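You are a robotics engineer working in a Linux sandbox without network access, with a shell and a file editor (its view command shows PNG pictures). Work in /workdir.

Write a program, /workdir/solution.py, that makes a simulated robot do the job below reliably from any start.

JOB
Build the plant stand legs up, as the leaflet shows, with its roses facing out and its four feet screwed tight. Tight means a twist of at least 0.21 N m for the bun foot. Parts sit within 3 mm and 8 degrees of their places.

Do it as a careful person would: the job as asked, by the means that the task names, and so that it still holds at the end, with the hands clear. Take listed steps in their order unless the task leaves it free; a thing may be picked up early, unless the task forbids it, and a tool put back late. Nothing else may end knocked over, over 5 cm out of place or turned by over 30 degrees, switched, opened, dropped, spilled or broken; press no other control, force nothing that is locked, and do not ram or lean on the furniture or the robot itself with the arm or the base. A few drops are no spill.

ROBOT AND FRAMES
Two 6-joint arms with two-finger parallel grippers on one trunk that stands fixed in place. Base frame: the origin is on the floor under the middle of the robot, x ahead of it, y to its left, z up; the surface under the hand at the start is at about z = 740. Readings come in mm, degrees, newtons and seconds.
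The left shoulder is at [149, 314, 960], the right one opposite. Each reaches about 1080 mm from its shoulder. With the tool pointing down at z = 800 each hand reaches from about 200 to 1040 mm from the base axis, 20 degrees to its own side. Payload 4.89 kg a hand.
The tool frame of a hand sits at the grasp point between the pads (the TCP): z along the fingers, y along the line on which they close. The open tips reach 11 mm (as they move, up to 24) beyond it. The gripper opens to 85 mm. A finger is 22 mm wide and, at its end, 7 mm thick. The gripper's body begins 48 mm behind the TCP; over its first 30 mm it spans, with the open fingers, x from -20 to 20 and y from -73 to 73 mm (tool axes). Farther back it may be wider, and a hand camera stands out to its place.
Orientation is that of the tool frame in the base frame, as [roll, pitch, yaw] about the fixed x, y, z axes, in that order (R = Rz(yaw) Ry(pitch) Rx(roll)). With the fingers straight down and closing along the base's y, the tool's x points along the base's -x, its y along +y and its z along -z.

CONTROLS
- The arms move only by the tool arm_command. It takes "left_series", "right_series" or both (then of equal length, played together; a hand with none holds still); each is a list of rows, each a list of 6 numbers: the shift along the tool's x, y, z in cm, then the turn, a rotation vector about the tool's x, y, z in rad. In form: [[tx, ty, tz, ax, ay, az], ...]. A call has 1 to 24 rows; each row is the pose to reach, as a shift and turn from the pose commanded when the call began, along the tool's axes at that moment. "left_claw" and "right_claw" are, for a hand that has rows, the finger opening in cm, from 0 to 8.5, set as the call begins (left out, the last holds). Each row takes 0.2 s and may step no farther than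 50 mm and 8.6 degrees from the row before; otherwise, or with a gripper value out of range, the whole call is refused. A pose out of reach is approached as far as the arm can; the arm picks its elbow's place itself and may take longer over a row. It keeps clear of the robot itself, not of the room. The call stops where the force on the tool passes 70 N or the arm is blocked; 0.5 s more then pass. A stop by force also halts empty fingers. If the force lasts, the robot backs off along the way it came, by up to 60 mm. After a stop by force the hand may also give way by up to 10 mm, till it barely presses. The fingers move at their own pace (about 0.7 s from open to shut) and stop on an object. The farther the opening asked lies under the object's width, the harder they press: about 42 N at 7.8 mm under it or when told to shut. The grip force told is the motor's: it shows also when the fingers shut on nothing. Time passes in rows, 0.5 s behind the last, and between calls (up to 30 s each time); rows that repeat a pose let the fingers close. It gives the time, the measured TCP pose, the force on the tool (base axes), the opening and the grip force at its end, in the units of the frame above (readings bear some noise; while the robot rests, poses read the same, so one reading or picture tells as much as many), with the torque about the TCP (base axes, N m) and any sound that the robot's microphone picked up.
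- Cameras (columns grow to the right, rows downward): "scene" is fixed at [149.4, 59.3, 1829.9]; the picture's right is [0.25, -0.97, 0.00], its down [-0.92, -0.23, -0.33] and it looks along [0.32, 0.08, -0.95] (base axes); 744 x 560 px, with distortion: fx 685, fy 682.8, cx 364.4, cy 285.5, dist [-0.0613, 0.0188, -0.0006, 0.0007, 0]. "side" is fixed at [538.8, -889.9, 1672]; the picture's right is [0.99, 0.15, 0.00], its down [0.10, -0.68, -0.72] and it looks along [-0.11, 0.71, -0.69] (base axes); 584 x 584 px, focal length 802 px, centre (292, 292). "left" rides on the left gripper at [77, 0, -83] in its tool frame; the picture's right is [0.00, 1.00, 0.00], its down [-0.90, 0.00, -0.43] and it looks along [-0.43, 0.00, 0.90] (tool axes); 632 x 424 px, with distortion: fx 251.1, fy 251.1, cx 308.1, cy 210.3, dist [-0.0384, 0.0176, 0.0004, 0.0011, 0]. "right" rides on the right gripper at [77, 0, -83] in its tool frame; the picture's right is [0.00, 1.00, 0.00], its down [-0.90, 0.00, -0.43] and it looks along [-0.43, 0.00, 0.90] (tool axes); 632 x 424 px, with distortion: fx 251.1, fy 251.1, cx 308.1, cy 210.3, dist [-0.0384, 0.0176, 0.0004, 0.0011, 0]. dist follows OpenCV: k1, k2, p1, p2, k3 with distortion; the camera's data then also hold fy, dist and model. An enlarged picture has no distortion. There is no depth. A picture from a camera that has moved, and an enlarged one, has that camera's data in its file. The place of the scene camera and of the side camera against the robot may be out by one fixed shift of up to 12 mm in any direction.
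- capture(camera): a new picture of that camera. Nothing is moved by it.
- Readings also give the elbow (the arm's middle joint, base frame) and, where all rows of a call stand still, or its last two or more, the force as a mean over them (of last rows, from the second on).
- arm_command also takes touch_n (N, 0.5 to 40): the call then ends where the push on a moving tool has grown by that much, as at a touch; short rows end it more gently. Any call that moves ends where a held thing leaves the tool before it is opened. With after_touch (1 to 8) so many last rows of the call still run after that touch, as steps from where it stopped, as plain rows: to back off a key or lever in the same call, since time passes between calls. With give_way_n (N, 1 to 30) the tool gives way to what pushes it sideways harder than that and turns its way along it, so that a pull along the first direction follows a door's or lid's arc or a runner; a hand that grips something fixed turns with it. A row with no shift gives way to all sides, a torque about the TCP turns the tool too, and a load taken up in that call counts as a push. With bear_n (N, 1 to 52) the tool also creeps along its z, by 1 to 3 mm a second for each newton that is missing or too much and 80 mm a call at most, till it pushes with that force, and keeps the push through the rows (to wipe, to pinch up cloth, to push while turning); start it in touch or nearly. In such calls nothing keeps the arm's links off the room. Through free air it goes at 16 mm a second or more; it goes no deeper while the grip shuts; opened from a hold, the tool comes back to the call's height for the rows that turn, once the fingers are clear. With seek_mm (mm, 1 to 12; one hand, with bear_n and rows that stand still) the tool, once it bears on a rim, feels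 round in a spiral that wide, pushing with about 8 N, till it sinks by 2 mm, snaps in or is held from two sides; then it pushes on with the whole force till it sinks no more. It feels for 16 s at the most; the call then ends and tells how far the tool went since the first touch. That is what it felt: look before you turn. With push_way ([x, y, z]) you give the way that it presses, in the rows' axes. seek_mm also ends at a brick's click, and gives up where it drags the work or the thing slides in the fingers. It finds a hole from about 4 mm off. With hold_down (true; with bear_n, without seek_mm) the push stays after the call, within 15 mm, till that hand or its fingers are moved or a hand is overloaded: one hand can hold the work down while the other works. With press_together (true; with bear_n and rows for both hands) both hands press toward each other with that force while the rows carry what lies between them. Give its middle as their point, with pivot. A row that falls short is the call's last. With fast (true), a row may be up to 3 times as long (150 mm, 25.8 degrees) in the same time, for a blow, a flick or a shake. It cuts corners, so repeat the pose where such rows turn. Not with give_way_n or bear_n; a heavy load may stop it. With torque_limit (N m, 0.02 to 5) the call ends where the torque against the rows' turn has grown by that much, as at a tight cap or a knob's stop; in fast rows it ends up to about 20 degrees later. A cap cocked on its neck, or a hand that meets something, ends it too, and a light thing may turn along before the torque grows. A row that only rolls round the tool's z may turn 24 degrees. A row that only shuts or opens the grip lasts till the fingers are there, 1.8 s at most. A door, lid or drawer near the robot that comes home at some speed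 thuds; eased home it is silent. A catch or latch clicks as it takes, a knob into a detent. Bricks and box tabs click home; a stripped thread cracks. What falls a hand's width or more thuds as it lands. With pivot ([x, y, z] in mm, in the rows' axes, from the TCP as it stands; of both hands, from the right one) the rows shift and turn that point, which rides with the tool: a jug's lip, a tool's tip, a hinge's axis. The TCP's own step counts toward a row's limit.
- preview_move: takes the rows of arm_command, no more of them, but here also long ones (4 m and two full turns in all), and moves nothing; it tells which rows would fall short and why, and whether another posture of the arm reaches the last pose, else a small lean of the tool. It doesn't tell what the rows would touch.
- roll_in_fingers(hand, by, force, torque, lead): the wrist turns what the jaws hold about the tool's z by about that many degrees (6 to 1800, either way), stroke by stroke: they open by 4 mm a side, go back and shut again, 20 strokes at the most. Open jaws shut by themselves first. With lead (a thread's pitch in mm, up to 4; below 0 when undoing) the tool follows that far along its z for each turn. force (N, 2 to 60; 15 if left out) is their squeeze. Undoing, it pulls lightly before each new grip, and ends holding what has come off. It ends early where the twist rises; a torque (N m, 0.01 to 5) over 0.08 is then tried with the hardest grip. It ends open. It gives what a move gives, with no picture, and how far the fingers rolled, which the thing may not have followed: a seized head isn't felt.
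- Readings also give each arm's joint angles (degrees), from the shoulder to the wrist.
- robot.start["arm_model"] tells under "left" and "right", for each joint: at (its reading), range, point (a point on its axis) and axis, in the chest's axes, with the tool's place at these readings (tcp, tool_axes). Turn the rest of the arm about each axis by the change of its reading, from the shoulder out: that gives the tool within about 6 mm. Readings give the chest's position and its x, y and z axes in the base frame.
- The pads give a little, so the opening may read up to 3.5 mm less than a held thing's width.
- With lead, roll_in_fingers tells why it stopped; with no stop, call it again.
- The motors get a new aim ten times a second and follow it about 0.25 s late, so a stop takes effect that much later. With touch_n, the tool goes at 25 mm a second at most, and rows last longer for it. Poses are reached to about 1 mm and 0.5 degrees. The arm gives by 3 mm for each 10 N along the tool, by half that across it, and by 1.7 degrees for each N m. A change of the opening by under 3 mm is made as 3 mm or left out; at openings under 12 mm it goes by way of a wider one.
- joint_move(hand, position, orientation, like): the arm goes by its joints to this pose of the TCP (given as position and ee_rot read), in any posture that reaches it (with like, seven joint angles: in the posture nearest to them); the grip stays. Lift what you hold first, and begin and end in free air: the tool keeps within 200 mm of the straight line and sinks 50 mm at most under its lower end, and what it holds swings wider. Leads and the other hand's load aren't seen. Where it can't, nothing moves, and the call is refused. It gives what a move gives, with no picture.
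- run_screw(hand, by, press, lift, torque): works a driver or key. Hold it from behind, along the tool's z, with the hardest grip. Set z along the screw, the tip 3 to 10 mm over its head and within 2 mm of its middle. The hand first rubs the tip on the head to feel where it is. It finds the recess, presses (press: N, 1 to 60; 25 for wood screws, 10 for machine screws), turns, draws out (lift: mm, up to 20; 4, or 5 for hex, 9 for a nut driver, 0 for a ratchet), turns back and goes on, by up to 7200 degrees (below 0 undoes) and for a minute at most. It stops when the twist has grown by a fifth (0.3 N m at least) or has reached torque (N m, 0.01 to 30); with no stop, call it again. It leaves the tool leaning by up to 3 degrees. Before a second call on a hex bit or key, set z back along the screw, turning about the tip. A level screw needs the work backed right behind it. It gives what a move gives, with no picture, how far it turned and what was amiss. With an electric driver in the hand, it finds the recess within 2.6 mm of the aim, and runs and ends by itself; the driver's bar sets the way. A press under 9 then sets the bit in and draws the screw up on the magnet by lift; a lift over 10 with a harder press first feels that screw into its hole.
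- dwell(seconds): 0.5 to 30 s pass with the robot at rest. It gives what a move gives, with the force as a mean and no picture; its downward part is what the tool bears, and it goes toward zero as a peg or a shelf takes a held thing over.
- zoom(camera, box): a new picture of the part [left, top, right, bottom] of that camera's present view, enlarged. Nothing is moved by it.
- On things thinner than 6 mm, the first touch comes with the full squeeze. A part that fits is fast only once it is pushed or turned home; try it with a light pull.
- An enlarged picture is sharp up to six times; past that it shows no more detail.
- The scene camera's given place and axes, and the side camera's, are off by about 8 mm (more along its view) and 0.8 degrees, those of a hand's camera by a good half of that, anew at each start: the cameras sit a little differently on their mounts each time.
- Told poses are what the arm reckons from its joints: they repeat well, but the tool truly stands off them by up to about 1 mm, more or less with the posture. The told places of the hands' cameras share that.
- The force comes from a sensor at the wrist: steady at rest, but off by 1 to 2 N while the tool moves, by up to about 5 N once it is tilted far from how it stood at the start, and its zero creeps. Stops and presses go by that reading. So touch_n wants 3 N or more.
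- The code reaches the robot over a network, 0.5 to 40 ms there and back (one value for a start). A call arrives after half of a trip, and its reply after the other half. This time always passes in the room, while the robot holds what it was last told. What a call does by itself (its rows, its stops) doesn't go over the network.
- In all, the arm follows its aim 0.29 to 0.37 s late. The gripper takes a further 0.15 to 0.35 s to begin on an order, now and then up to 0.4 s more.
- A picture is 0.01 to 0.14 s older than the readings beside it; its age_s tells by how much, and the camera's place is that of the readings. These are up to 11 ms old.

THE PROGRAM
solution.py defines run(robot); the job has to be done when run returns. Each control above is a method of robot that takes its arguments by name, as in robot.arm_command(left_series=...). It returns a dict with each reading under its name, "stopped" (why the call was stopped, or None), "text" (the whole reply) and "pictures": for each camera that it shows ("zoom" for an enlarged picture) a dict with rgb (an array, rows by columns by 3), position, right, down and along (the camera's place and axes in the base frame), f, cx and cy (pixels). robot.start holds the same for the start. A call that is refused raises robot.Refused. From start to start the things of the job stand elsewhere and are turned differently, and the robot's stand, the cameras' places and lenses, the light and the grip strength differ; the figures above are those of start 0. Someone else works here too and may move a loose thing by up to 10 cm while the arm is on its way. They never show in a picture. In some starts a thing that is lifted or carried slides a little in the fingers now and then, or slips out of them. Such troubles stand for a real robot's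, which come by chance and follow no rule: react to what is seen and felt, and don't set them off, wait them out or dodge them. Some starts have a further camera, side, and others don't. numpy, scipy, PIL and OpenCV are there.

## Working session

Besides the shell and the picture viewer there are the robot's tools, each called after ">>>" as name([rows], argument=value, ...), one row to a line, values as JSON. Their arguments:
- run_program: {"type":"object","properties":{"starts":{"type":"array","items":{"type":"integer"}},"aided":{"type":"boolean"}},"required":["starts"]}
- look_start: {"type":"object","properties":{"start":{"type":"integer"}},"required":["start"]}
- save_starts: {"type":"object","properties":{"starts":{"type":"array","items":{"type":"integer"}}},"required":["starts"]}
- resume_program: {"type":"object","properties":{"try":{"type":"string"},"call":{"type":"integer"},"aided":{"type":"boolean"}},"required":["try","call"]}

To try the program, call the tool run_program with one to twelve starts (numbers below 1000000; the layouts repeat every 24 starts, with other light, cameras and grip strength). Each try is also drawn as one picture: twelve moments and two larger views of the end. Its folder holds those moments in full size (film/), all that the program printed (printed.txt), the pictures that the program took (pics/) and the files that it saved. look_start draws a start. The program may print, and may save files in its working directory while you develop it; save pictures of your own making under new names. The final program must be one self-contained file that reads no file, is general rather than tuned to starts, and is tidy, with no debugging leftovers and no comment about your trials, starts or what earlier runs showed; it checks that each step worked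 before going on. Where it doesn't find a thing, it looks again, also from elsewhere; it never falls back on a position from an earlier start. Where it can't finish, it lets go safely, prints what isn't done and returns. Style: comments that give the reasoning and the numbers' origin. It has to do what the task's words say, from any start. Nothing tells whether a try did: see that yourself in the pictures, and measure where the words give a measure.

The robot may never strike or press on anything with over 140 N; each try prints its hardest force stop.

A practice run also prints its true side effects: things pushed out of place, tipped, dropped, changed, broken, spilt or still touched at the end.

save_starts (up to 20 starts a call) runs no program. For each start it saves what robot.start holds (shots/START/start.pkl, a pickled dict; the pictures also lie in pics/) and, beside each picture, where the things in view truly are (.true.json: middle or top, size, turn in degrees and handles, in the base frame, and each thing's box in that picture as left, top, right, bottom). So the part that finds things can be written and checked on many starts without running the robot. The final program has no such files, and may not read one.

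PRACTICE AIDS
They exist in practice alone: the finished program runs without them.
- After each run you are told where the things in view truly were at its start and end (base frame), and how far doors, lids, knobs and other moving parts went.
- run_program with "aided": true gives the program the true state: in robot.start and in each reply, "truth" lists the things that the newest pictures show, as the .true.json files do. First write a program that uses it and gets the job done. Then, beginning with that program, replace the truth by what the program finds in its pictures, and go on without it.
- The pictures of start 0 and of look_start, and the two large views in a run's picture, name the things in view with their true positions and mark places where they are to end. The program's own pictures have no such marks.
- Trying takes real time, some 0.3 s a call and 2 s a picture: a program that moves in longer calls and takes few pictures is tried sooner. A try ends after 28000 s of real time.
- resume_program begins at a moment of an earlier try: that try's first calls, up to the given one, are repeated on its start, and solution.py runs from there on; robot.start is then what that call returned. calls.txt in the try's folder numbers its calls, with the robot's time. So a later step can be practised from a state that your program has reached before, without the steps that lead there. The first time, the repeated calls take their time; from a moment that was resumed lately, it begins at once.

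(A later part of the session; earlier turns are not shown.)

```bash
cd /workdir; cat src/75_plan.py src/80_crew.py
```

```text
# ---------------------------------------------------------------- choosing how to grip

HOVER = 60.0        # the hand stops this far over a grip; it clears the pegs and every part's top
SIGHT = 45.0        # with a part this far over a rod, the hand's camera sees the tip past it
SPARE = 16.0        # the fingers open this much wider than the part
NO_ARM = np.array([[0, 0, -1e4, 0]])


def raised(T, height):
    return shift(z=height) @ T


class Hold:
    """A way to grip a part: the tool's pose in the part's frame, the width between the pads, a cost."""

    def __init__(self, tool, width, cost):
        self.tool, self.width, self.cost = tool, width, cost


def holds(width, frames, rows):
    """Each row gives x and z of the point between the fingertips, the hand's lean, and the cost."""
    return [Hold(frame @ hand_pose((x, 0, z), 0, lean) @ shift(z=-tip_reach(width)), width, cost)
            for x, z, lean, cost in rows for frame in frames]


def both_ways(*rows):
    return [(sign * x, z, sign * lean, cost) for x, z, lean, cost in rows for sign in (1, -1)]


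def turns(step):
    return [turn("z", a) for a in range(0, 360, step)]


# A block goes far down its rod, so the hand leans to let the rod pass between palm and camera, or behind the plug.
# An apron is taken off its middle, which puts the nearer rod's tip in the nook under the camera's stalk.
# A rail is taken beside its notch, the camera over one hole. The steep leans serve for far and fallen parts.
HOLDS = {
    BLOCKS: holds(32, turns(90), [(-4, 24, -20, 0), (-3, 18, 40, 4), (-5, 18, 55, 7), (5, 18, -60, 7), (0, 14, 0, 1),
                                  (-2, 15, 20, 2), (4, 16, -40, 3), (4, 24, -70, 9)] + both_ways((5, 27, 30, 8), (5, 26, 45, 9))),
    APRONS: holds(14, turns(180), [(22, 25, 0, 0), (0, 20, 0, 1), (-22, 20, 0, 2)] + both_ways(
        (-4, 20, 25, 3), (-8, 18, 45, 6), (42, 20, 0, 7), (38, 20, 25, 8), (35, 18, 45, 9), (35, 22, 62, 10))),
    LEGS: holds(27, [LEVEL], [(0, 57, 0, 0)] + both_ways((-6, 62, 20, 2), (-9, 62, 32, 3), (-12, 62, 45, 4), (-9, 66, 75, 9), *(
        (x, z + dz, lean, cost + abs(dz) / 7) for dz in (0, -20, 20) for x, z, lean, cost in
        ((-4, 58, 45, 5), (-6, 52, 60, 6), (-9, 45, 90, 3), (-6, 40, 120, 5), (-4, 34, 135, 6))))),
    RAILS: holds(20, [LEVEL, RAIL_FLIP], [(28, 2.5, 0, 0), (-28, 2.5, 0, 2)] + both_ways(
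        (24, 6.6, 25, 4), (-24, 6.6, 25, 4), (24, 9.8, 45, 8), (-24, 9.8, 45, 8), (55, 2.5, 0, 6), (55, 6.6, 25, 10))),
    FEET: holds(32, [LEVEL], [(0, 3.5, 0, 0)] + both_ways(
        (-2.6, 6, 20, 2), (-3.5, 8.3, 32, 3), (-4.5, 10.3, 45, 4), (-5, 12, 57, 6), (-5, 13, 66, 8), (-9, 13, 90, 4), (-4.5, 16, 135, 6))),
}
# Turns that leave each part as it was.
SAME = {BLOCKS: [LEVEL, shift(z=BLOCK_HEIGHT) @ turn("z", 90) @ FLIPPED], LEGS: turns(12), FEET: turns(12), RAILS: turns(180),
        APRONS: [LEVEL, shift(z=APRON_HEIGHT) @ turn("y", 180)]}


class Grip:
    """One hand at a part that has a given pose; `early` is how far above that pose it lets go."""

    def __init__(self, hand, hold, pose, cost, early=0.0):
        self.hand, self.hold, self.pose, self.cost, self.early = hand, hold, pose, cost, early
        self.tool = pose @ hold.tool


class Planner:
    """Chooses hands and grips for the site as it is now; each check is made once."""

    def __init__(self, rig, site):
        self.rig, self.site = rig, site
        self.known = {}

    def _strain(self, room, hold, tool, rise, sweep=(0,)):
        """The cost of coming straight down to a tool pose from that height; infinite where the hand would touch."""
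        poses = [raised(tool, h) @ turn("z", a) for h in np.linspace(0, rise, int(rise / 22) + 2) for a in sweep]
        Q = []
        for T in poses:
            Q.append(room.arm.solve(T))
            if Q[-1] is None:
                return np.inf
        Q = np.array(Q)
        gaps = room.gaps(Q[:1], hand_skin(hold.width), 8.0)[0]
        if gaps.min() > 0:
            gaps = np.minimum(gaps, room.gaps(Q, hand_skin(hold.width + SPARE), 8.0).min(0))
        # The wrist needs play for corrections; fingertips close over the bench are no fault.
        play = np.minimum(Q - room.arm.limits[:, 0], room.arm.limits[:, 1] - Q).min()
        return np.inf if gaps.min() <= 0 else 0.5 * np.sum(8 - gaps[1:]) + 0.3 * max(12 - play, 0) + 0.005 * abs(Q[0, 5])

    def _best(self, hand, hold, poses, without, rise, early=0.0, sweep=(0,)):
        """The cheapest of these poses for a hand to grip at, or None."""
        room = Room(self.rig.arms[hand], self.site.solids(*without), NO_ARM)
        shoulder = room.arm.base * room.arm.mirror
        grips = []
        # With the camera toward the shoulder the wrist is in the middle of its range; try those first.
        for pose in sorted(poses, key=lambda T: (T @ hold.tool)[:3, 0] @ unit(T[:3, 3] - shoulder)):
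            tool = raised(pose, early) @ hold.tool
            tilt = np.degrees(np.arccos(np.clip(-tool[2, 2], -1, 1)))
            strain = self._strain(room, hold, tool, rise - early, sweep) if tilt < 77 and abs(tool[2, 1]) < 0.3 else np.inf
            if strain < np.inf:
                grips.append(Grip(hand, hold, pose, 0.03 * tilt + strain + 0.2 * early, early))
                if strain < 1.5 * len(grips):
                    break
        return min(grips, key=lambda g: g.cost, default=None)

    def _once(self, key, work):
            self.known[key] = work()

    def on_bench(self, hand, hold, part, pose, *without):
        """A grip on a part that rests at this pose, or None."""
        return self._once((hand, hold, part, pose.tobytes(), without), lambda: self._best(
            hand, hold, [pose @ S for S in SAME[part.kind]], (part, *without), HOVER))

    def on_stand(self, hand, hold, kind, seat):
        """A grip with which a part goes to this seat, or None."""
        def work():
            pose = self.site.stand.pose @ seat
            poses, rise = [pose @ S for S in SAME[kind] if S[2, 2] > 0], ROD_TIP + SIGHT - seat_height(kind, seat)
            if kind is FEET:
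                # A foot is screwed on by the wrist, so the hand stays on its axis and needs room to swing.
                return self._best(hand, hold, poses, (), rise, 0.0, (0, -80, -40, 40, 80)) if hold.tool[2, 2] < -0.999 else None
            grips = (self._best(hand, hold, poses, (), rise, early) for early in ((0, 7, 14, 21) if kind in (BLOCKS, APRONS) else (0,)))
            return min(filter(None, itertools.islice(itertools.dropwhile(lambda g: g is None, grips), 2)), key=lambda g: g.cost, default=None)
        return self._once((hand, hold, seat.tobytes()), work)

    def finishes(self, hand, hold, kind, seats):
        grips = [(self.on_stand(hand, hold, kind, seat), seat) for seat in seats]
        return min((g for g in grips if g[0]), key=lambda g: g[0].cost, default=None)

    def direct(self, parts, seats, busy):
        """The cheapest way from the bench straight to a seat: (part, pick, put, seat), or None."""
        best, least = None, np.inf
        for hold, hand in itertools.product(sorted(HOLDS[parts[0].kind], key=lambda h: h.cost), HANDS):
            cost = hold.cost + 3 * (hand != busy)
            for part in parts:
                pick = cost < least and self.on_bench(hand, hold, part, part.pose)
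                put = pick and cost + pick.cost < least and self.finishes(hand, hold, part.kind, seats)
                if put and cost + pick.cost + put[0].cost < least:
                    best, least = (part, pick, *put), cost + pick.cost + put[0].cost
        return best

    def picks(self, part, *without):
        grips = [self.on_bench(hand, hold, part, part.pose, *without) for hold in HOLDS[part.kind] for hand in HANDS]
        return sorted(filter(None, grips), key=lambda g: g.cost + g.hold.cost)

    def resting_places(self, part, tilts):
        """Poses in which a part can be set down on the bare bench, the better places first."""
        for spot, tilt in itertools.product(self.site.free_spots(part)[:14], tilts):
            round_here = part.kind in (LEGS, FEET) and abs(tilt[2, 2]) > 0.9
            for yaw in [LEVEL] if round_here else turns(30):
                if self.site.has_room(part, spot @ yaw @ tilt):
                    yield spot @ yaw @ tilt

    def set_down(self, part, picks, tilts, useful):
        """A way to a place on the bench at which `useful` gives a cost: (part, pick, put, None), or None."""
        best, least, found = None, np.inf, 0
        for pose in self.resting_places(part, tilts):
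            for pick in picks[:6]:
                put = self.on_bench(pick.hand, pick.hold, part, pose)
                if put:
                    cost = pick.hold.cost + pick.cost + put.cost + useful(pose)
                    found += cost < np.inf
                    if cost < least:
                        best, least = (part, pick, put, None), cost
                    break
            if found >= 8:
                break
        return best

    def regrip(self, part, seats):
        """A move after which the part can go straight to a seat; else one that leaves it nearer to upright."""
        kind, picks = part.kind, self.picks(part)
        if not picks:
            return None
        ends = [(hold.cost + put[0].cost, hand, hold) for hold in HOLDS[kind] for hand in HANDS
                for put in [self.finishes(hand, hold, kind, seats)] if put]
        ends.sort(key=lambda end: end[0])

        def finishing(pose):
            return next((cost + grip.cost for cost, hand, hold in ends
                         for grip in [self.on_bench(hand, hold, part, pose)] if grip), np.inf)

        upright, as_it_is = kind.resting(seats[0]), kind.resting(part.pose)
        lying = [tilts[0] for tilts, _ in kind.rests if abs(tilts[0][2, 2]) < 0.5 and part.pose[2, 2] < -0.5]
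        for tilts in ([upright], [as_it_is], lying):
            plan = self.set_down(part, picks, tilts, finishing)
            if plan:
                return plan
        return self.set_down(part, picks, lying, lambda pose: 0.0)

    def make_room(self, part):
        """A move that takes away a loose neighbour which keeps the hands from a part."""
        for other in sorted(self.site.loose(*PARTS), key=lambda t: norm(t.middle - part.middle))[1:4]:
            if len(self.picks(part, other)) > len(self.picks(part)):
                plan = self.set_down(other, self.picks(other), [other.kind.resting(other.pose)],
                                     lambda pose: 0.0 if norm(pose[:3, 3] - part.middle) > 160 else np.inf)
                if plan:
                    return plan
        return None

    def next_move(self, parts, seats, busy):
        plans = itertools.chain([self.direct(parts, seats, busy)], (self.regrip(part, seats) for part in parts),
                                (self.make_room(part) for part in parts))
        return next(filter(None, plans), None)


# ---------------------------------------------------------------- the leaflet's steps
# Seats are poses in the top's frame.

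def seat_height(kind, seat):
    return apply(seat, kind.shape.hull)[:, 2].min()


def at_corners(z):
    return [turn("z", a) @ shift(-ROD_PITCH, -ROD_PITCH, z) for a in (0, 90, 180, 270)]


RAIL_SEAT = BOARD + BLOCK_HEIGHT + LEG_HEIGHT
# Each step gives the kind of part, the seats that it may take, and how many go on.
STEPS = [
    (BLOCKS, at_corners(BOARD), 4),
    (APRONS, [turn("z", a) @ shift(0, -ROD_PITCH, BOARD) for a in (0, 90, 180, 270)], 4),
    (LEGS, at_corners(BOARD + BLOCK_HEIGHT), 4),
    (RAILS, [turn("z", a) @ shift(z=RAIL_SEAT) for a in (45, 135)], 1),
    (RAILS, [turn("z", a) @ shift(z=RAIL_SEAT) @ RAIL_FLIP for a in (45, 135)], 1),
    (FEET, at_corners(RAIL_SEAT + RAIL_HEIGHT), 4),
]


# ---------------------------------------------------------------- getting about and looking

def other_hand(hand):
    return HANDS[hand == "left"]


class Crew:
    """Moves the two arms round the site and keeps the picture of it up to date."""

    def __init__(self, robot):
        self.rig = Rig(robot)
        self.site = Site(find_bench(self.rig.lenses["scene"]))
        eye, arms = self.rig.lenses["scene"].eye, self.rig.arms
        self.rests = {hand: rest_poses(arms[hand], arms[other_hand(hand)], self.site.bench, eye) for hand in HANDS}
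        self.parked = {hand: False for hand in HANDS}

    def _room(self, hand, other_arm):
        return Room(self.rig.arms[hand], self.site.solids(), other_arm)

    def _skin(self, hand, opening):
        skin = hand_skin(round(max(opening or 0, self.rig.opening(hand)) / 4) * 4)
        if hand in self.site.loads:
            # Leave room for the part to slide down in the fingers on the way.
            load = self.site.loads[hand]
            points = apply(load.seated, load.part.kind.skin)
            skin = np.vstack([skin, points, points - 15 * self.rig.pose(hand)[2, :3]])
        return skin

    def look(self, camera, T=None, bounds=None, border=8.0):
        """A new picture: the whole view, or enlarged round a box at pose T."""
        for hand, load in self.site.loads.items():
            load.part.pose = self.rig.pose(hand) @ load.seated
        return self.rig.look(camera, None if T is None else apply(T, corners(bounds + [[-border], [border]])))

    def park(self, hand, keep_off=NO_ARM):
        """Take an arm to its best resting pose that is clear of these balls."""
        room, skin = self._room(hand, self.rig.balls(other_hand(hand))), self._skin(hand, None)
        arm = self.rig.arms[hand]
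        free = ((T, q) for T, q in self.rests[hand]
                if ball_gap(arm.place(q)[1][:, 6:], keep_off)[0] > 40 and room.gaps(q[None], skin).min() >= 12)
        free = list(itertools.islice(free, 12))
        for thorough, (T, q) in itertools.chain(((False, rest) for rest in free), ((True, rest) for rest in free[:2])):
            way = room.route(self.rig.joints(hand), q, skin, thorough)
            if way:
                if apart(T, self.rig.pose(hand))[0] > 5:
                    self.rig.follow(hand, way, T)
                self.parked[hand] = True
                return
        raise Trouble(f"the {hand} arm finds no way to a resting pose")

    def travel(self, hand, goal, opening=None, below=0.0):
        """Take a hand to a pose; the other arm makes way, also for a descent by `below` from there."""
        other, arm, skin = other_hand(hand), self.rig.arms[hand], self._skin(hand, opening)
        if not self.parked[other]:
            self.park(other)
        q, lowest = arm.solve(goal), arm.solve(raised(goal, -below))
        way = q is not None and self._room(hand, NO_ARM).route(self.rig.joints(hand), q, skin)
        if not way:
            raise Trouble(f"the {hand} arm finds no way")
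        marks = way + [lowest] * (lowest is not None)
        swept = arm.place(np.vstack([np.linspace(a, b, 7) for a, b in zip(marks, marks[1:])]))[1][:, 6:].reshape(-1, 4)
        if ball_gap(self.rig.balls(other)[None], swept)[0] < 30:
            self.park(other, swept)
        self.parked[hand] = False
        self.rig.follow(hand, way, goal, opening)

    def viewpoints(self, hand, point, distances, leans):
        """Tool poses, free and in reach, from which the hand's camera looks at a point."""
        room, skin = self._room(hand, NO_ARM), hand_skin(85)
        poses = []
        for distance, lean, side in itertools.product(distances, leans, range(0, 360, 30)):
            T = hand_pose((0, 0, 0), side, lean)
            T = shift(*point - apply(T @ self.rig.seats[hand], [0, 0, distance])) @ T
            q = room.arm.solve(T)
            if q is not None and abs(q[5]) < 130 and room.gaps(q[None], skin).min() > 15:
                poses.append(T)
        return poses

    def _views_of_stand(self, hand):
        """Up to four pictures of the stand from sides as different as the arm can manage."""
        middle = self.site.stand.pose[:3, 3] + [0, 0, 60]
        poses = self.viewpoints(hand, middle, (330,), (-15, 0, 20))
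        if len(poses) < 6:
            poses += self.viewpoints(hand, middle, (330, 420, 520), (10, 30))
        chosen = sorted(poses, key=lambda T: apart(T, self.rig.pose(hand))[1])[:1]
        while len(chosen) < min(4, len(poses)):
            chosen.append(max(poses, key=lambda T: min(apart(T, U)[1] + apart(T, U)[0] / 20 for U in chosen)))
        views = []
        for T in sorted(chosen, key=lambda T: self.rig.arms[hand].solve(T)[5]):
            self.travel(hand, T, 85)
            views.append(self.look(hand, self.site.stand.pose, STAND.bounds, 35))
        return views

    def calibrate(self):
        """Find the top, and with it how the three cameras truly sit."""
        rig, site = self.rig, self.site
        for hand in HANDS[::-1]:
            self.park(hand)
        whole = rig.look("scene")
        site.bench = find_bench(whole)
        site.clutter = [(UNKNOWN, site.bench, 10.0)]
        site.things = [find_top(whole, site.bench)]
        if site.stand.support < TOP.least:
            raise Trouble("the stand's top is not to be seen")
        views = [self.look("scene", site.stand.pose, STAND.bounds, 20)]
        views += [view for hand in HANDS for view in self._views_of_stand(hand)]
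        height = TABLE_HEIGHT
        # The second round starts from the first one's mounts, and so takes in views that were fitted amiss.
        for reaches, least in (((32, 10, 4), 0.7), ((6,), 0.55)):
            seen = {}
            for view in views:
                T, view.slack = site.stand.pose, np.eye(4)
                for reach in reaches:
                    T, support = fit([view], STAND, T, spreads([15, 15, 8 if view is views[0] else 4], [0.5, 0.5, 1.5]), reach)
                if support > least:
                    seen[view] = T
            by_hand = [T for view, T in seen.items() if view.camera in HANDS]
            if len(by_hand) < 2:
                raise Trouble("the hands' cameras don't find the stand's top")
            # Start from one common pose of the top; what a view disagrees by goes over into its camera's mount.
            things = [[STAND, shift(*np.mean(by_hand, 0)[:2, 3], height) @ turn("z", heading(by_hand[0][:3, 0]))]]
            for view, T in seen.items():
                view.slack = inverse(view.pose) @ things[0][1] @ inverse(T) @ view.pose
            doubts = {view.camera: spreads([4 if view.camera in HANDS else 12] * 3, [0.6] * 3) for view in seen}
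            height = adjust_mounts(list(seen), things, rig.mounts, doubts, height)
            site.stand.pose = things[0][1]
        bench = raised(find_bench(whole), height - TABLE_HEIGHT)
        site.bench = fit([whole], BENCH, bench, lying_freedom(3, 0.3), 4, frame=bench @ shift(300, -400))[0]
        site.doubt = 0.0

    def find_stand_again(self, view):
        """Follow the stand if it has been moved."""
        site = self.site
        before = site.stand.pose
        for start in (lambda: before, lambda: find_top(view, site.bench).pose):
            T = start()
            yaw = heading(before[:3, 0])
            site.move_stand(shift(*T[:2, 3], before[2, 3]) @ turn("z", yaw + wrap(heading(T[:3, 0]) - yaw, 90)))
            T, support = fit([view], STAND, site.stand.pose, lying_freedom(5, 3), 8, site.screens(site.stand))
            if support > TOP.least:
                site.move_stand(T)
                return
        site.move_stand(before)

    def survey(self, tumbled):
        """Look over the bench from above, and with the hands' cameras where something is still missing."""
        site = self.site
        for hand in HANDS:
            self.park(hand)
        view = self.rig.mosaic(np.vstack([kit_area(site.bench), kit_area(site.bench, z=100)]))
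        self.find_stand_again(view)
        top = site.take_in(view, tumbled)
        site.seen, site.clutter = top.seen, find_clutter(top)
        if any(site.missing()[kind] for kind in PARTS):
            self.search()

    def search(self):
        """Look for missing parts with the hands' cameras, first where the scene camera doesn't see."""
        site, clutter = self.site, self.site.clutter
        cells = grid(np.array([130.0, 300.0, 470.0]), np.arange(-880.0, 0, 190)).reshape(-1, 3)
        unseen = cv2.blur(np.float32(~site.seen), (130, 130))[tuple(np.int32((cells[:, :2] - TopView.ORIGIN) / TopView.CELL).T)]
        points = apply(site.bench, cells[np.argsort(-np.round(unseen, 1), kind="stable")])
        # A missing part may stand anywhere, so keep over the height of a leg.
        site.clutter = clutter + [(Shape(hidden=[box(0, BENCH_DEPTH, -KIT_WIDTH, 0, 0, LEG_HEIGHT + 10)]), site.bench, 5.0)]
        try:
            for point in [site.stand.pose[:3, 3], *points]:
                if not any(site.missing()[kind] for kind in PARTS):
                    break
                options = [(hand, T) for hand in HANDS for T in self.viewpoints(hand, point, (340, 430), (-15, 5, 25))]
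                if options:
                    hand, T = min(options, key=lambda o: norm((o[1] @ self.rig.seats[o[0]])[:2, 3] - point[:2])
                                  + 60 * self.parked[o[0]] + 0.3 * apart(o[1], self.rig.pose(o[0]))[1])
                    self.travel(hand, T)
                    site.seen |= site.take_in(self.look(hand), True).seen
        finally:
            site.clutter = clutter
```

```bash
cd /workdir; cat src/85_work.py src/90_build.py; cat dev/trace.py dev/state.py dev/build.py dev/show.py
```

```text
# ---------------------------------------------------------------- picking up and putting down

class Handler(Crew):
    """Grips parts, keeps track of how they sit in the fingers, and lets them go."""

    def move(self, hand, goal, stride=25.0, **options):
        stopped = self.rig.glide(hand, goal, stride, **options)
        if stopped:
            raise Trouble(f"the {hand} hand stopped: {stopped}")

    def line_up(self, hand, goal):
        """Come down to a pose more exactly than one move does; gives the aim's offset, or None after a touch."""
        offset = np.eye(4)
        for attempt in range(4):
            if attempt:
                # The joints stick by up to a millimetre, so a small correction needs a fresh run-up.
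                self.move(hand, raised(goal, 7) @ offset)
            if self.rig.glide(hand, goal @ offset, 5.0, touch_n=6):
                return None
            miss = inverse(self.rig.pose(hand)) @ goal
            sideways = norm((goal[:3, 3] - self.rig.pose(hand)[:3, 3])[:2])
            if sideways + apart(LEVEL, miss)[1] < 0.4:
                break
            offset = offset @ blend(LEVEL, miss, 0.8)
        return offset

    def pick(self, part, grip):
        """Look at a part from close by, grip it and lift it; gives False if the grip has to be planned anew."""
        rig, site, hand, hold = self.rig, self.site, grip.hand, grip.hold
        self.travel(hand, raised(grip.tool, HOVER), hold.width + SPARE, HOVER)
        view = self.look(hand)
        seen = examine(view, part.kind, part.pose, spreads([3, 3, 0.3], [0.2, 0.2, 3]), 6, site.screens(part))
        if seen.support < part.kind.least:
            site.things.remove(part)
            raise Trouble(f"the {part.kind.name} is no longer where it was")
        before, part.pose = part.pose, seen.pose
        if norm(apply(before, part.shape.middle) - part.middle) > 5 or apart(before, part.pose)[1] > 8:
            return False
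        tool = part.pose @ inverse(before) @ grip.tool
        self.move(hand, raised(tool, HOVER))
        self.move(hand, tool, 5.0, touch_n=7)
        # The fingers draw the part into their middle and square with their pads.
        miss = inverse(rig.pose(hand)) @ tool
        opening = rig.grip(hand, 0)
        if abs(opening + 1 - hold.width) > 5:
            rig.grip(hand, hold.width + SPARE)
            raise Trouble(f"the fingers shut to {opening:.0f} mm on the {part.kind.name}")
        site.loads[hand] = Load(part, hold, shift(miss[0, 3], 0, miss[2, 3]) @ inverse(hold.tool))
        self.move(hand, raised(tool, 24), 8.0)
        self.move(hand, raised(tool, HOVER), 18.0)
        return True

    def sight_held(self, hand):
        """Measure how the part sits in the fingers; gives how far it has slid and tipped since the last look."""
        rig, load = self.rig, self.site.loads[hand]
        part, shape, tool = load.part, load.part.shape, rig.pose(hand)
        before = tool @ load.seated

        def picture(bounds, border):
            view = self.look(hand, tool @ load.seated, bounds, border)
            view.cover_fingers(rig.opening(hand), 0.3)
            return view

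        views = [picture(shape.bounds, 14)]
        others = self.site.screens(part)
        proof, T = find_held(views[0], shape, before, others)
        if proof < 0.45:
            raise Trouble(f"the {part.kind.name} is not to be seen between the fingers")
        load.seated = inverse(tool) @ T
        if part.kind in (APRONS, RAILS):
            # A long part fills the picture, so its two ends get enlarged ones of their own.
            for end in (0, 1):
                bounds = shape.bounds.copy()
                bounds[1 - end, 0] = 0.8 * bounds[end, 0]
                if views[0].clear(apply(T, corners(bounds))).any():
                    views.append(picture(bounds, 3))
        part.pose = refit_held(views[1:] or views, shape, T, others, 1.5, 1.5, 1.5)[1]
        load.seated = inverse(tool) @ part.pose
        return norm(part.middle - apply(before, shape.middle)), apart(before, part.pose)[1]

    def let_go(self, hand):
        load = self.site.loads.pop(hand)
        load.part.pose = self.rig.pose(hand) @ load.seated
        self.rig.grip(hand, load.hold.width + SPARE)

    def set_down(self, part, grip):
        """Put the held part on the bench."""
        hand, load = grip.hand, self.site.loads[grip.hand]
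        self.travel(hand, load.tool_for(raised(grip.pose, HOVER)), below=HOVER)
        self.sight_held(hand)
        tool = load.tool_for(grip.pose)
        self.move(hand, raised(tool, HOVER))
        if not self.rig.glide(hand, raised(tool, 6), 5.0, touch_n=7):
            self.rig.glide(hand, raised(tool, -2), 1.0, touch_n=4)
        self.let_go(hand)
        part.pose = grip.pose
        self.move(hand, raised(self.rig.aim[hand], HOVER), 18.0)


# ---------------------------------------------------------------- putting the stand together

class Builder(Handler):
    """Takes the parts from the bench to their seats."""

    def sight_stand(self, hand):
        site = self.site
        view = self.look(hand)
        T, support = fit([view], STAND, site.stand.pose, lying_freedom(2, 0.7), 4, site.screens(site.stand))
        if support < TOP.least:
            raise Trouble("the stand is no longer where it was")
        site.move_stand(T)

    def sight_built(self, hand, part, freedom, reach):
        """Measure where a part sits on the stand; gives whether it was found."""
        site = self.site
        view = self.look(hand, part.pose, part.shape.bounds)
        T, support = fit([view], part.shape, part.pose, freedom, reach, site.screens(part))
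        if support > part.kind.least:
            part.pose, part.place = T, inverse(site.stand.pose) @ T
        return support > part.kind.least

    def sight_tip(self, hand, corner):
        """Where the tip of the rod at this corner of the stand is."""
        T = self.site.stand.pose @ shift(*corner[:2], ROD_TIP)
        view = self.look(hand, T, box(-3, 3, -3, 3, -25, 0))
        seen, support = fit([view], ROD, T, spreads([1.5, 1.5, 0.1], [0.05] * 3), 2.5, self.site.screens(self.site.stand))
        return (seen if support > 0.5 else T)[:3, 3]

    def blocks_at(self, seat):
        """The two blocks that take an apron at this seat."""
        ends = apply(seat, [[-ROD_PITCH, 0, 0], [ROD_PITCH, 0, 0]])
        return [min(self.site.of(BLOCKS), key=lambda b: norm(b.seat[:3, 3] - end)) for end in ends]

    def sight_seat(self, hand, kind, seat):
        """The pose that a part takes at a seat, measured on the very rods or slots that it goes onto."""
        T = self.site.stand.pose @ seat
        if kind is APRONS:
            blocks = self.blocks_at(seat)
            for block in blocks:
                self.sight_built(hand, block, spreads([1, 1, 0.2], [0.1, 0.1, 4]), 3)
            # The tongues reach into the slots from 16 to 12 mm off the rods.
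            ends = [apply(block.pose, slot) for block, slot in zip(blocks, ([14, 0, 0], [0, 14, 0]))]
        else:
            holes = [[side * RAIL_HOLE, 0, 0] for side in (-1, 1)] if kind is RAILS else [[0, 0, 0]]
            ends = [self.sight_tip(hand, corner) for corner in apply(seat, holes)]
        twist = heading(ends[1] - ends[0]) - heading(T[:3, 0]) if len(ends) > 1 else 0
        return shift(*np.mean(ends, 0)[:2], T[2, 3]) @ turn("z", twist) @ shift(*-T[:3, 3]) @ T

    def take_aim(self, hand, seat, spin, high):
        """Measure the held part and its seat from the same place, so that the camera's errors cancel."""
        site, load = self.site, self.site.loads[hand]
        hover = load.tool_for(raised(site.stand.pose @ seat @ spin, high))
        # From right above, the part hides what it goes onto; stand a little to one side, toward the middle if possible.
        aside = sorted((hover @ shift(y=y) for y in (-40, 40)), key=lambda T: norm(T[:2, 3] - site.stand.pose[:2, 3]))
        room, skin = self._room(hand, NO_ARM), self._skin(hand, None)
        self.travel(hand, next((T for T in aside if room.gap_along([T], skin) > 0), hover), below=high)
        self.sight_held(hand)
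        self.sight_stand(hand)
        return self.sight_seat(hand, load.part.kind, seat) @ spin

    def release_height(self, hand, pose, high):
        """How far above its seat a part has to be let go, as it now sits in the fingers, for the hand to stay clear."""
        load = self.site.loads[hand]
        room, tool = self._room(hand, NO_ARM), load.tool_for(pose)
        for early in np.arange(0, 22, 3.5) if load.part.kind in (BLOCKS, APRONS) else (0,):
            way = [raised(tool, h) for h in np.linspace(early, high, 9)]
            if min(room.gap_along(way, hand_skin(load.hold.width + spare)) for spare in (0, SPARE)) > (1.5 if 0 < early < 14 else -1):
                return early
        raise Trouble(f"the {load.part.kind.name} sits too badly in the fingers")

    def start_on(self, hand, pose, mouth, feel):
        """Bring a part down past the rods' tips or the slots' rims; gives whether it went in."""
        rig, load = self.rig, self.site.loads[hand]
        tool, kind = load.tool_for(pose), load.part.kind
        self.move(hand, raised(tool, rig.pose(hand)[2, 3] - tool[2, 3]))
        if kind is APRONS and rig.glide(hand, raised(tool, mouth + 35), 20.0):
            return False
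        offset = self.line_up(hand, raised(tool, mouth + 5))
        if offset is None:
            return False
        stopped = rig.glide(hand, raised(tool, mouth - 8) @ offset, 1.5, touch_n=5)
        left = rig.pose(hand)[2, 3] - tool[2, 3] - mouth
        print("   mouth", feel, bool(stopped), round(left, 1), rig.force(hand))
        if left > -4 and feel:
            reply = rig.call("arm_command", **{hand + "_series": [[0] * 6] * 2}, bear_n=12, seek_mm=3,
                             push_way=(-rig.pose(hand)[2, :3]).tolist())
            rig.aim[hand] = rig.pose(hand)
            left = rig.pose(hand)[2, 3] - tool[2, 3] - mouth
            print("   seek", round(left, 1), [l for l in reply["text"].split("\n") if "since" in l])
        # A long part that catches at its far end tips in the fingers before the force tells.
        return left < -4 and (kind not in (APRONS, RAILS) or self.sight_held(hand)[1] < 2)

    def put_on(self, part, grip, seat):
        """Thread the held part onto its rods, or into its slots, and let it down to its seat."""
        rig, site, hand, kind = self.rig, self.site, grip.hand, part.kind
        spin = inverse(site.stand.pose @ seat) @ grip.pose
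        high = ROD_TIP + SIGHT - seat_height(kind, seat)
        mouth = BLOCK_HEIGHT if kind is APRONS else high - SIGHT
        for attempt in range(4):
            pose = self.take_aim(hand, seat, spin, high)
            early = self.release_height(hand, pose, high)
            if self.start_on(hand, pose, mouth, attempt > 0 and kind is not APRONS):
                break
            self.move(hand, raised(rig.aim[hand], pose[2, 3] + high - (rig.pose(hand) @ site.loads[hand].seated)[2, 3]), 18.0)
        else:
            raise Trouble(f"the {kind.name} doesn't go on")
        if kind is not FEET:
            self.lower(hand, pose, early)
        else:
            rig.glide(hand, raised(rig.aim[hand], -16), 1.5, touch_n=5)
            for _ in range(6):
                reply = rig.call("roll_in_fingers", hand=hand, by=1800, force=20, torque=0.3, lead=1.0)
                print(reply["text"][:600])
                rig.aim[hand] = rig.pose(hand)
                if reply["stopped"]:
                    break
        self.let_go(hand)
        part.seat = part.place = seat
        site.move_stand(site.stand.pose)
        self.move(hand, raised(rig.aim[hand], high - early - 30), 18.0)
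        self.sight_stand(hand)
        self.sight_built(hand, part, spreads([1, 1, 4], [0.2, 0.2, 4]), 10)

    def lower(self, hand, pose, early):
        """Let a part that has been started slide down till it is seated, or `early` short of that."""
        rig, load = self.rig, self.site.loads[hand]

        def left():
            return (rig.pose(hand) @ load.seated)[2, 3] - pose[2, 3] - early

        for nudge in ring_marks(0, 0, 3, 1.0, 1, 7)[[0, 3, 6, 2, 5, 1, 4, 0], :3]:
            stopped = left() > 6 and rig.glide(hand, raised(rig.aim[hand], 4 - left()), 5.0, touch_n=14)
            stopped = stopped or rig.glide(hand, raised(rig.aim[hand], -left() - 2 * (early == 0)), 1.5, touch_n=6)
            print("   down", bool(stopped), round(left(), 1), rig.force(hand))
            if left() > 1.5:
                self.sight_held(hand)
            if left() < 1.5:
                return
            # A tip or an edge has caught inside; ease off and come down a little to one side.
            self.move(hand, shift(*nudge) @ rig.aim[hand])
        raise Trouble(f"the {load.part.kind.name} sticks above its seat")

    def recover(self):
        """Lift the hands clear, look over the bench anew, and put down what is still held."""
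        rig, site = self.rig, self.site
        for hand in HANDS:
            if hand in site.loads and rig.grip(hand, 0) < site.loads[hand].hold.width - 7:
                site.things.remove(site.loads.pop(hand).part)
            if not self.parked[hand]:
                lowest = apply(rig.pose(hand), self._skin(hand, None))[:, 2].min()
                near = norm(rig.pose(hand)[:2, 3] - site.stand.pose[:2, 3]) < 170
                rise = site.bench[2, 3] + (ROD_TIP + 25 if near else HOVER) - lowest
                if rise > 0:
                    rig.glide(hand, raised(rig.pose(hand), rise), 12.0)
        self.survey(True)
        for hand, load in list(site.loads.items()):
            part = load.part
            plan = Planner(rig, site).set_down(part, [Grip(hand, load.hold, part.pose, 0.0)], [part.kind.resting(load.origin)], lambda pose: 0.0)
            if not plan:
                raise Trouble(f"there is no room to put the {part.kind.name} down")
            self.set_down(part, plan[2])

    def advance(self, kind, seats):
        """Make one move toward filling one of these seats."""
        site = self.site
        if not site.loose(kind):
            raise Trouble(f"a {kind.name} is not to be found")
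        busy = next((hand for hand in HANDS if not self.parked[hand]), None)
        plan = Planner(self.rig, site).next_move(site.loose(kind), seats, busy)
        if not plan:
            raise Trouble(f"no hand can get at a {kind.name}")
        part, pick, put, seat = plan
        if self.pick(part, pick):
            if seat is None:
                self.set_down(part, put)
            else:
                self.put_on(part, put, seat)

    def next_step(self):
        """The first of the leaflet's steps that isn't finished: its kind of part and its free seats."""
        for kind, seats, count in STEPS:
            taken = [part.seat for part in self.site.built_in() if part.kind is kind]
            if sum(any(T is seat for seat in seats) for T in taken) < count:
                # The second rail goes across the first.
                return kind, [seat for seat in seats if not any(T[:3, 0] @ seat[:3, 0] > 0.9 for T in taken)]
        return None

    def build(self):
        troubles, upset = 0, False
        while step := self.next_step():
            try:
                if upset:
                    self.recover()
                upset = False
                self.advance(*step)
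            except Trouble as trouble:
                print(trouble)
                troubles, upset = troubles + 1, True
                if troubles > 2:
                    raise
        for hand in HANDS:
            self.park(hand)


def run(robot):
    try:
        builder = Builder(robot)
        builder.calibrate()
        builder.survey(False)
        builder.build()
    except Trouble as trouble:
        print("Not done:", trouble)
import time as _time, traceback as _tb
np.set_printoptions(suppress=True,precision=1,linewidth=200)
_t0=_time.time(); _N=[0]
_LOG=open('log.txt','w')
def print(*a,**k): import builtins; builtins.print(*a,file=_LOG,flush=True)
def _log(*a): print('%4.0f c%d'%(_time.time()-_t0,_N[0]),*a,flush=True)
_call=Rig.call
def _c(self,control,**k):
    _N[0]+=1; r=_call(self,control,**k)
    if r.get('stopped') and 'as much as was asked' not in r['stopped']: _log('STOP',r['stopped'][:200])
    for l in r['text'].split('\n'):
        if 'sound' in l or 'heard' in l: _log('SOUND',l[:150])
    return r
Rig.call=_c
_quiet=[0,0]
_vi=View.__init__
def _v(self,camera,picture,mounts): _vi(self,camera,picture,mounts); self.raw=picture
View.__init__=_v
_look=Rig.look
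def _l(self,*a,**k):
    _N[0]+=1; v=_look(self,*a,**k); v.n=_N[0]; return v
Rig.look=_l
_z=Rig.mosaic
def _zz(self,*a,**k):
    z=Rig._zoom
    def cnt(s,*a): _N[0]+=1; return z(s,*a)
    Rig._zoom=cnt
    try: v=_z(self,*a,**k)
    finally: Rig._zoom=z
    v.n=_N[0]; _keep(v,'mosaic'); return v
Rig.mosaic=_zz
def _keep(v,tag,**k):
    raw={a:b for a,b in v.raw.items() if a!='rgb'}; raw['open']=np.packbits(v.open)
    _pickle.dump(dict(jpg=cv2.imencode('.jpg',v.raw['rgb'],[cv2.IMWRITE_JPEG_QUALITY,97,cv2.IMWRITE_JPEG_SAMPLING_FACTOR,cv2.IMWRITE_JPEG_SAMPLING_FACTOR_444])[1],raw=raw,camera=v.camera,mounts=dict(v.mounts),tool=getattr(v,'tool',None),**k),open('v%04d_%s.pkl'%(getattr(v,'n',0),tag),'wb'))
def _dump(b,*then): _save((b,_N[0],then),'state%04d.pkl'%_N[0],b.rig.robot)
def _wrap(cls,name,before=None,after=None):
    f=getattr(cls,name)
    def g(self,*a,**k):
        x=before(self,*a,**k) if before else None
        r=f(self,*a,**k)
        if after: after(self,x,r,*a,**k)
        return r
    setattr(cls,name,g)
_ti=Trouble.__init__
Trouble.__init__=lambda s,*a:(_ti(s,*a),_log('TROUBLE',*a))[0]
def _tw(T): t=to_twist(T); return np.r_[t[:3],np.degrees(t[3:])]
def _lean(h): return round(np.degrees(np.arctan2(-h.tool[2,0],-h.tool[2,2])))
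_wrap(Crew,'calibrate',before=lambda s:_quiet.__setitem__(0,1),after=lambda s,x,r:_quiet.__setitem__(0,0) or _log('calibrated',*[_tw(m) for c,m in s.rig.mounts.items()],'stand',s.site.stand.pose[:3,3],round(heading(s.site.stand.pose[:3,0]),2)))
_wrap(Crew,'survey',after=lambda s,x,r,*a:_log('survey missing',{k.name:n for k,n in s.site.missing().items() if n},'clutter',len(s.site.clutter)))
_wrap(Builder,'advance',before=lambda s,*a:_dump(s))
_wrap(Builder,'recover',before=lambda s,*a:_dump(s,'recover'))
_wrap(Builder,'put_on',before=lambda s,*a:_dump(s,'put_on',*a))
_wrap(Builder,'pick',before=lambda s,p,g:_log('PICK',p.kind.name,p.middle.round(),g.hand,'lean',_lean(g.hold),'cost %.1f'%g.cost))
_wrap(Builder,'set_down',before=lambda s,p,g:_log('set down at',g.pose[:3,3].round()))
_fit=fit
def _name(shape): return next((n for n,v in globals().items() if v is shape),'?')
def fit(views,shape,T,*a,**k):
    r=_fit(views,shape,T,*a,**k)
    if views[0].camera!='scene':
        name=_name(shape); F=shift(*apply(T,shape.middle))
        if not _quiet[0] and _quiet[-1]==0: _log('   fit',name,'%.2f'%r[1],_tw(inverse(F)@r[0]@inverse(T)@F))
        for v in views*(_quiet[-1]==0): _keep(v,name,T0=T,T=r[0],args=a[:2],others=[(_name(o[0]),o[1],o[2]) for o in (a[2] if len(a)>2 else k.get('others',()))],frame=a[3] if len(a)>3 else k.get('frame'))
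    return r
_fh=find_held
def find_held(view,shape,T,others):
    _quiet[1]=1
    try: r=_fh(view,shape,T,others)
    finally: _quiet[1]=0
    pads=view.tool@shift(z=12); _log('   held %.2f'%r[0],_tw(inverse(pads)@r[1]@inverse(T)@pads)[[0,1,2,4]])
    _keep(view,_name(shape)+'.h',T0=T,T=r[1],others=[(_name(o[0]),o[1],o[2]) for o in others])
    return r
_run=run
def run(robot):
    try:
        if _RESUME:
            import base64,zlib
            b,_N[0],then=_load(zlib.decompress(base64.b64decode(_RESUME)),robot)
            if _HOOK: globals().update(b=b,then=then); exec(_HOOK,globals())
            else:
                if then: getattr(b,then[0])(*then[1:])
                b.build()
        else: _run(robot)
    except Exception: print(_tb.format_exc()[-1500:])
    _log('end cpu %.0f'%_time.process_time())
import pickle as _pickle, io as _io
def _names():
    m={}
    for n,v in list(globals().items()):
        if not n.startswith('_') and (isinstance(v,(Kind,Shape)) or isinstance(v,type) and v.__module__==Kind.__module__): m[id(v)]=n
    for k,hs in HOLDS.items():
        for i,h in enumerate(hs): m[id(h)]='HOLDS[%s][%d]'%(m[id(k)],i)
    for i,st in enumerate(STEPS):
        for j,s in enumerate(st[1]): m[id(s)]='STEPS[%d][1][%d]'%(i,j)
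    return m
def _save(obj,name,robot=None):
    m=_names()
    class P(_pickle.Pickler):
        def persistent_id(s,o):
            if o is robot and o is not None: return 'ROBOT'
            if isinstance(o,np.ndarray) and o.ndim==3 and o.nbytes>300000: return 'np.zeros(%r,np.%s)'%(o.shape,o.dtype)
            return m.get(id(o))
    P(open(name,'wb')).dump(obj)
def _load(data,robot=None):
    class U(_pickle.Unpickler):
        def persistent_load(s,p): return robot if p=='ROBOT' else eval(p,globals())
    return U(_io.BytesIO(data)).load()
"""build.py            tidy file
build.py t          with trace
build.py t RUN N [hook.py]   resume from state N of that run"""
import sys,glob,os,base64,zlib
files=sorted(glob.glob('/workdir/src/*.py'))
s=''.join(open(f).read() for f in files)
a=sys.argv[1:]
if a:
    st=hook=''
    if len(a)>2:
        f=glob.glob(f'/workdir/runs/{a[1]}*/state{int(a[2]):04d}.pkl')[0]; print(f)
        st=base64.b64encode(zlib.compress(open(f,'rb').read())).decode()
    if len(a)>3: hook=open(a[3]).read()
    s+='\n\n'+open('/workdir/dev/state.py').read()+open('/workdir/dev/trace.py').read()+f'_RESUME={st!r}\n_HOOK={hook!r}\n'
open('/workdir/solution.py','w').write(s); compile(s,'solution.py','exec'); print(len(s.splitlines()),'lines')
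import sys; sys.path.insert(0,'/workdir/dev')
from lib import *
run=glob.glob(f'/workdir/runs/{sys.argv[1]}*')[0]
files=[f for a in sys.argv[2:] if not a.startswith('x') for f in sorted(glob.glob(f'{run}/v{a.zfill(4) if a.isdigit() else a}*.pkl')) if 'mosaic' not in f]
sc=[float(a[1:]) for a in sys.argv[2:] if a.startswith('x')] or [1]
show(files,max(1,int(3/sc[0]+.01)),sc[0])
```

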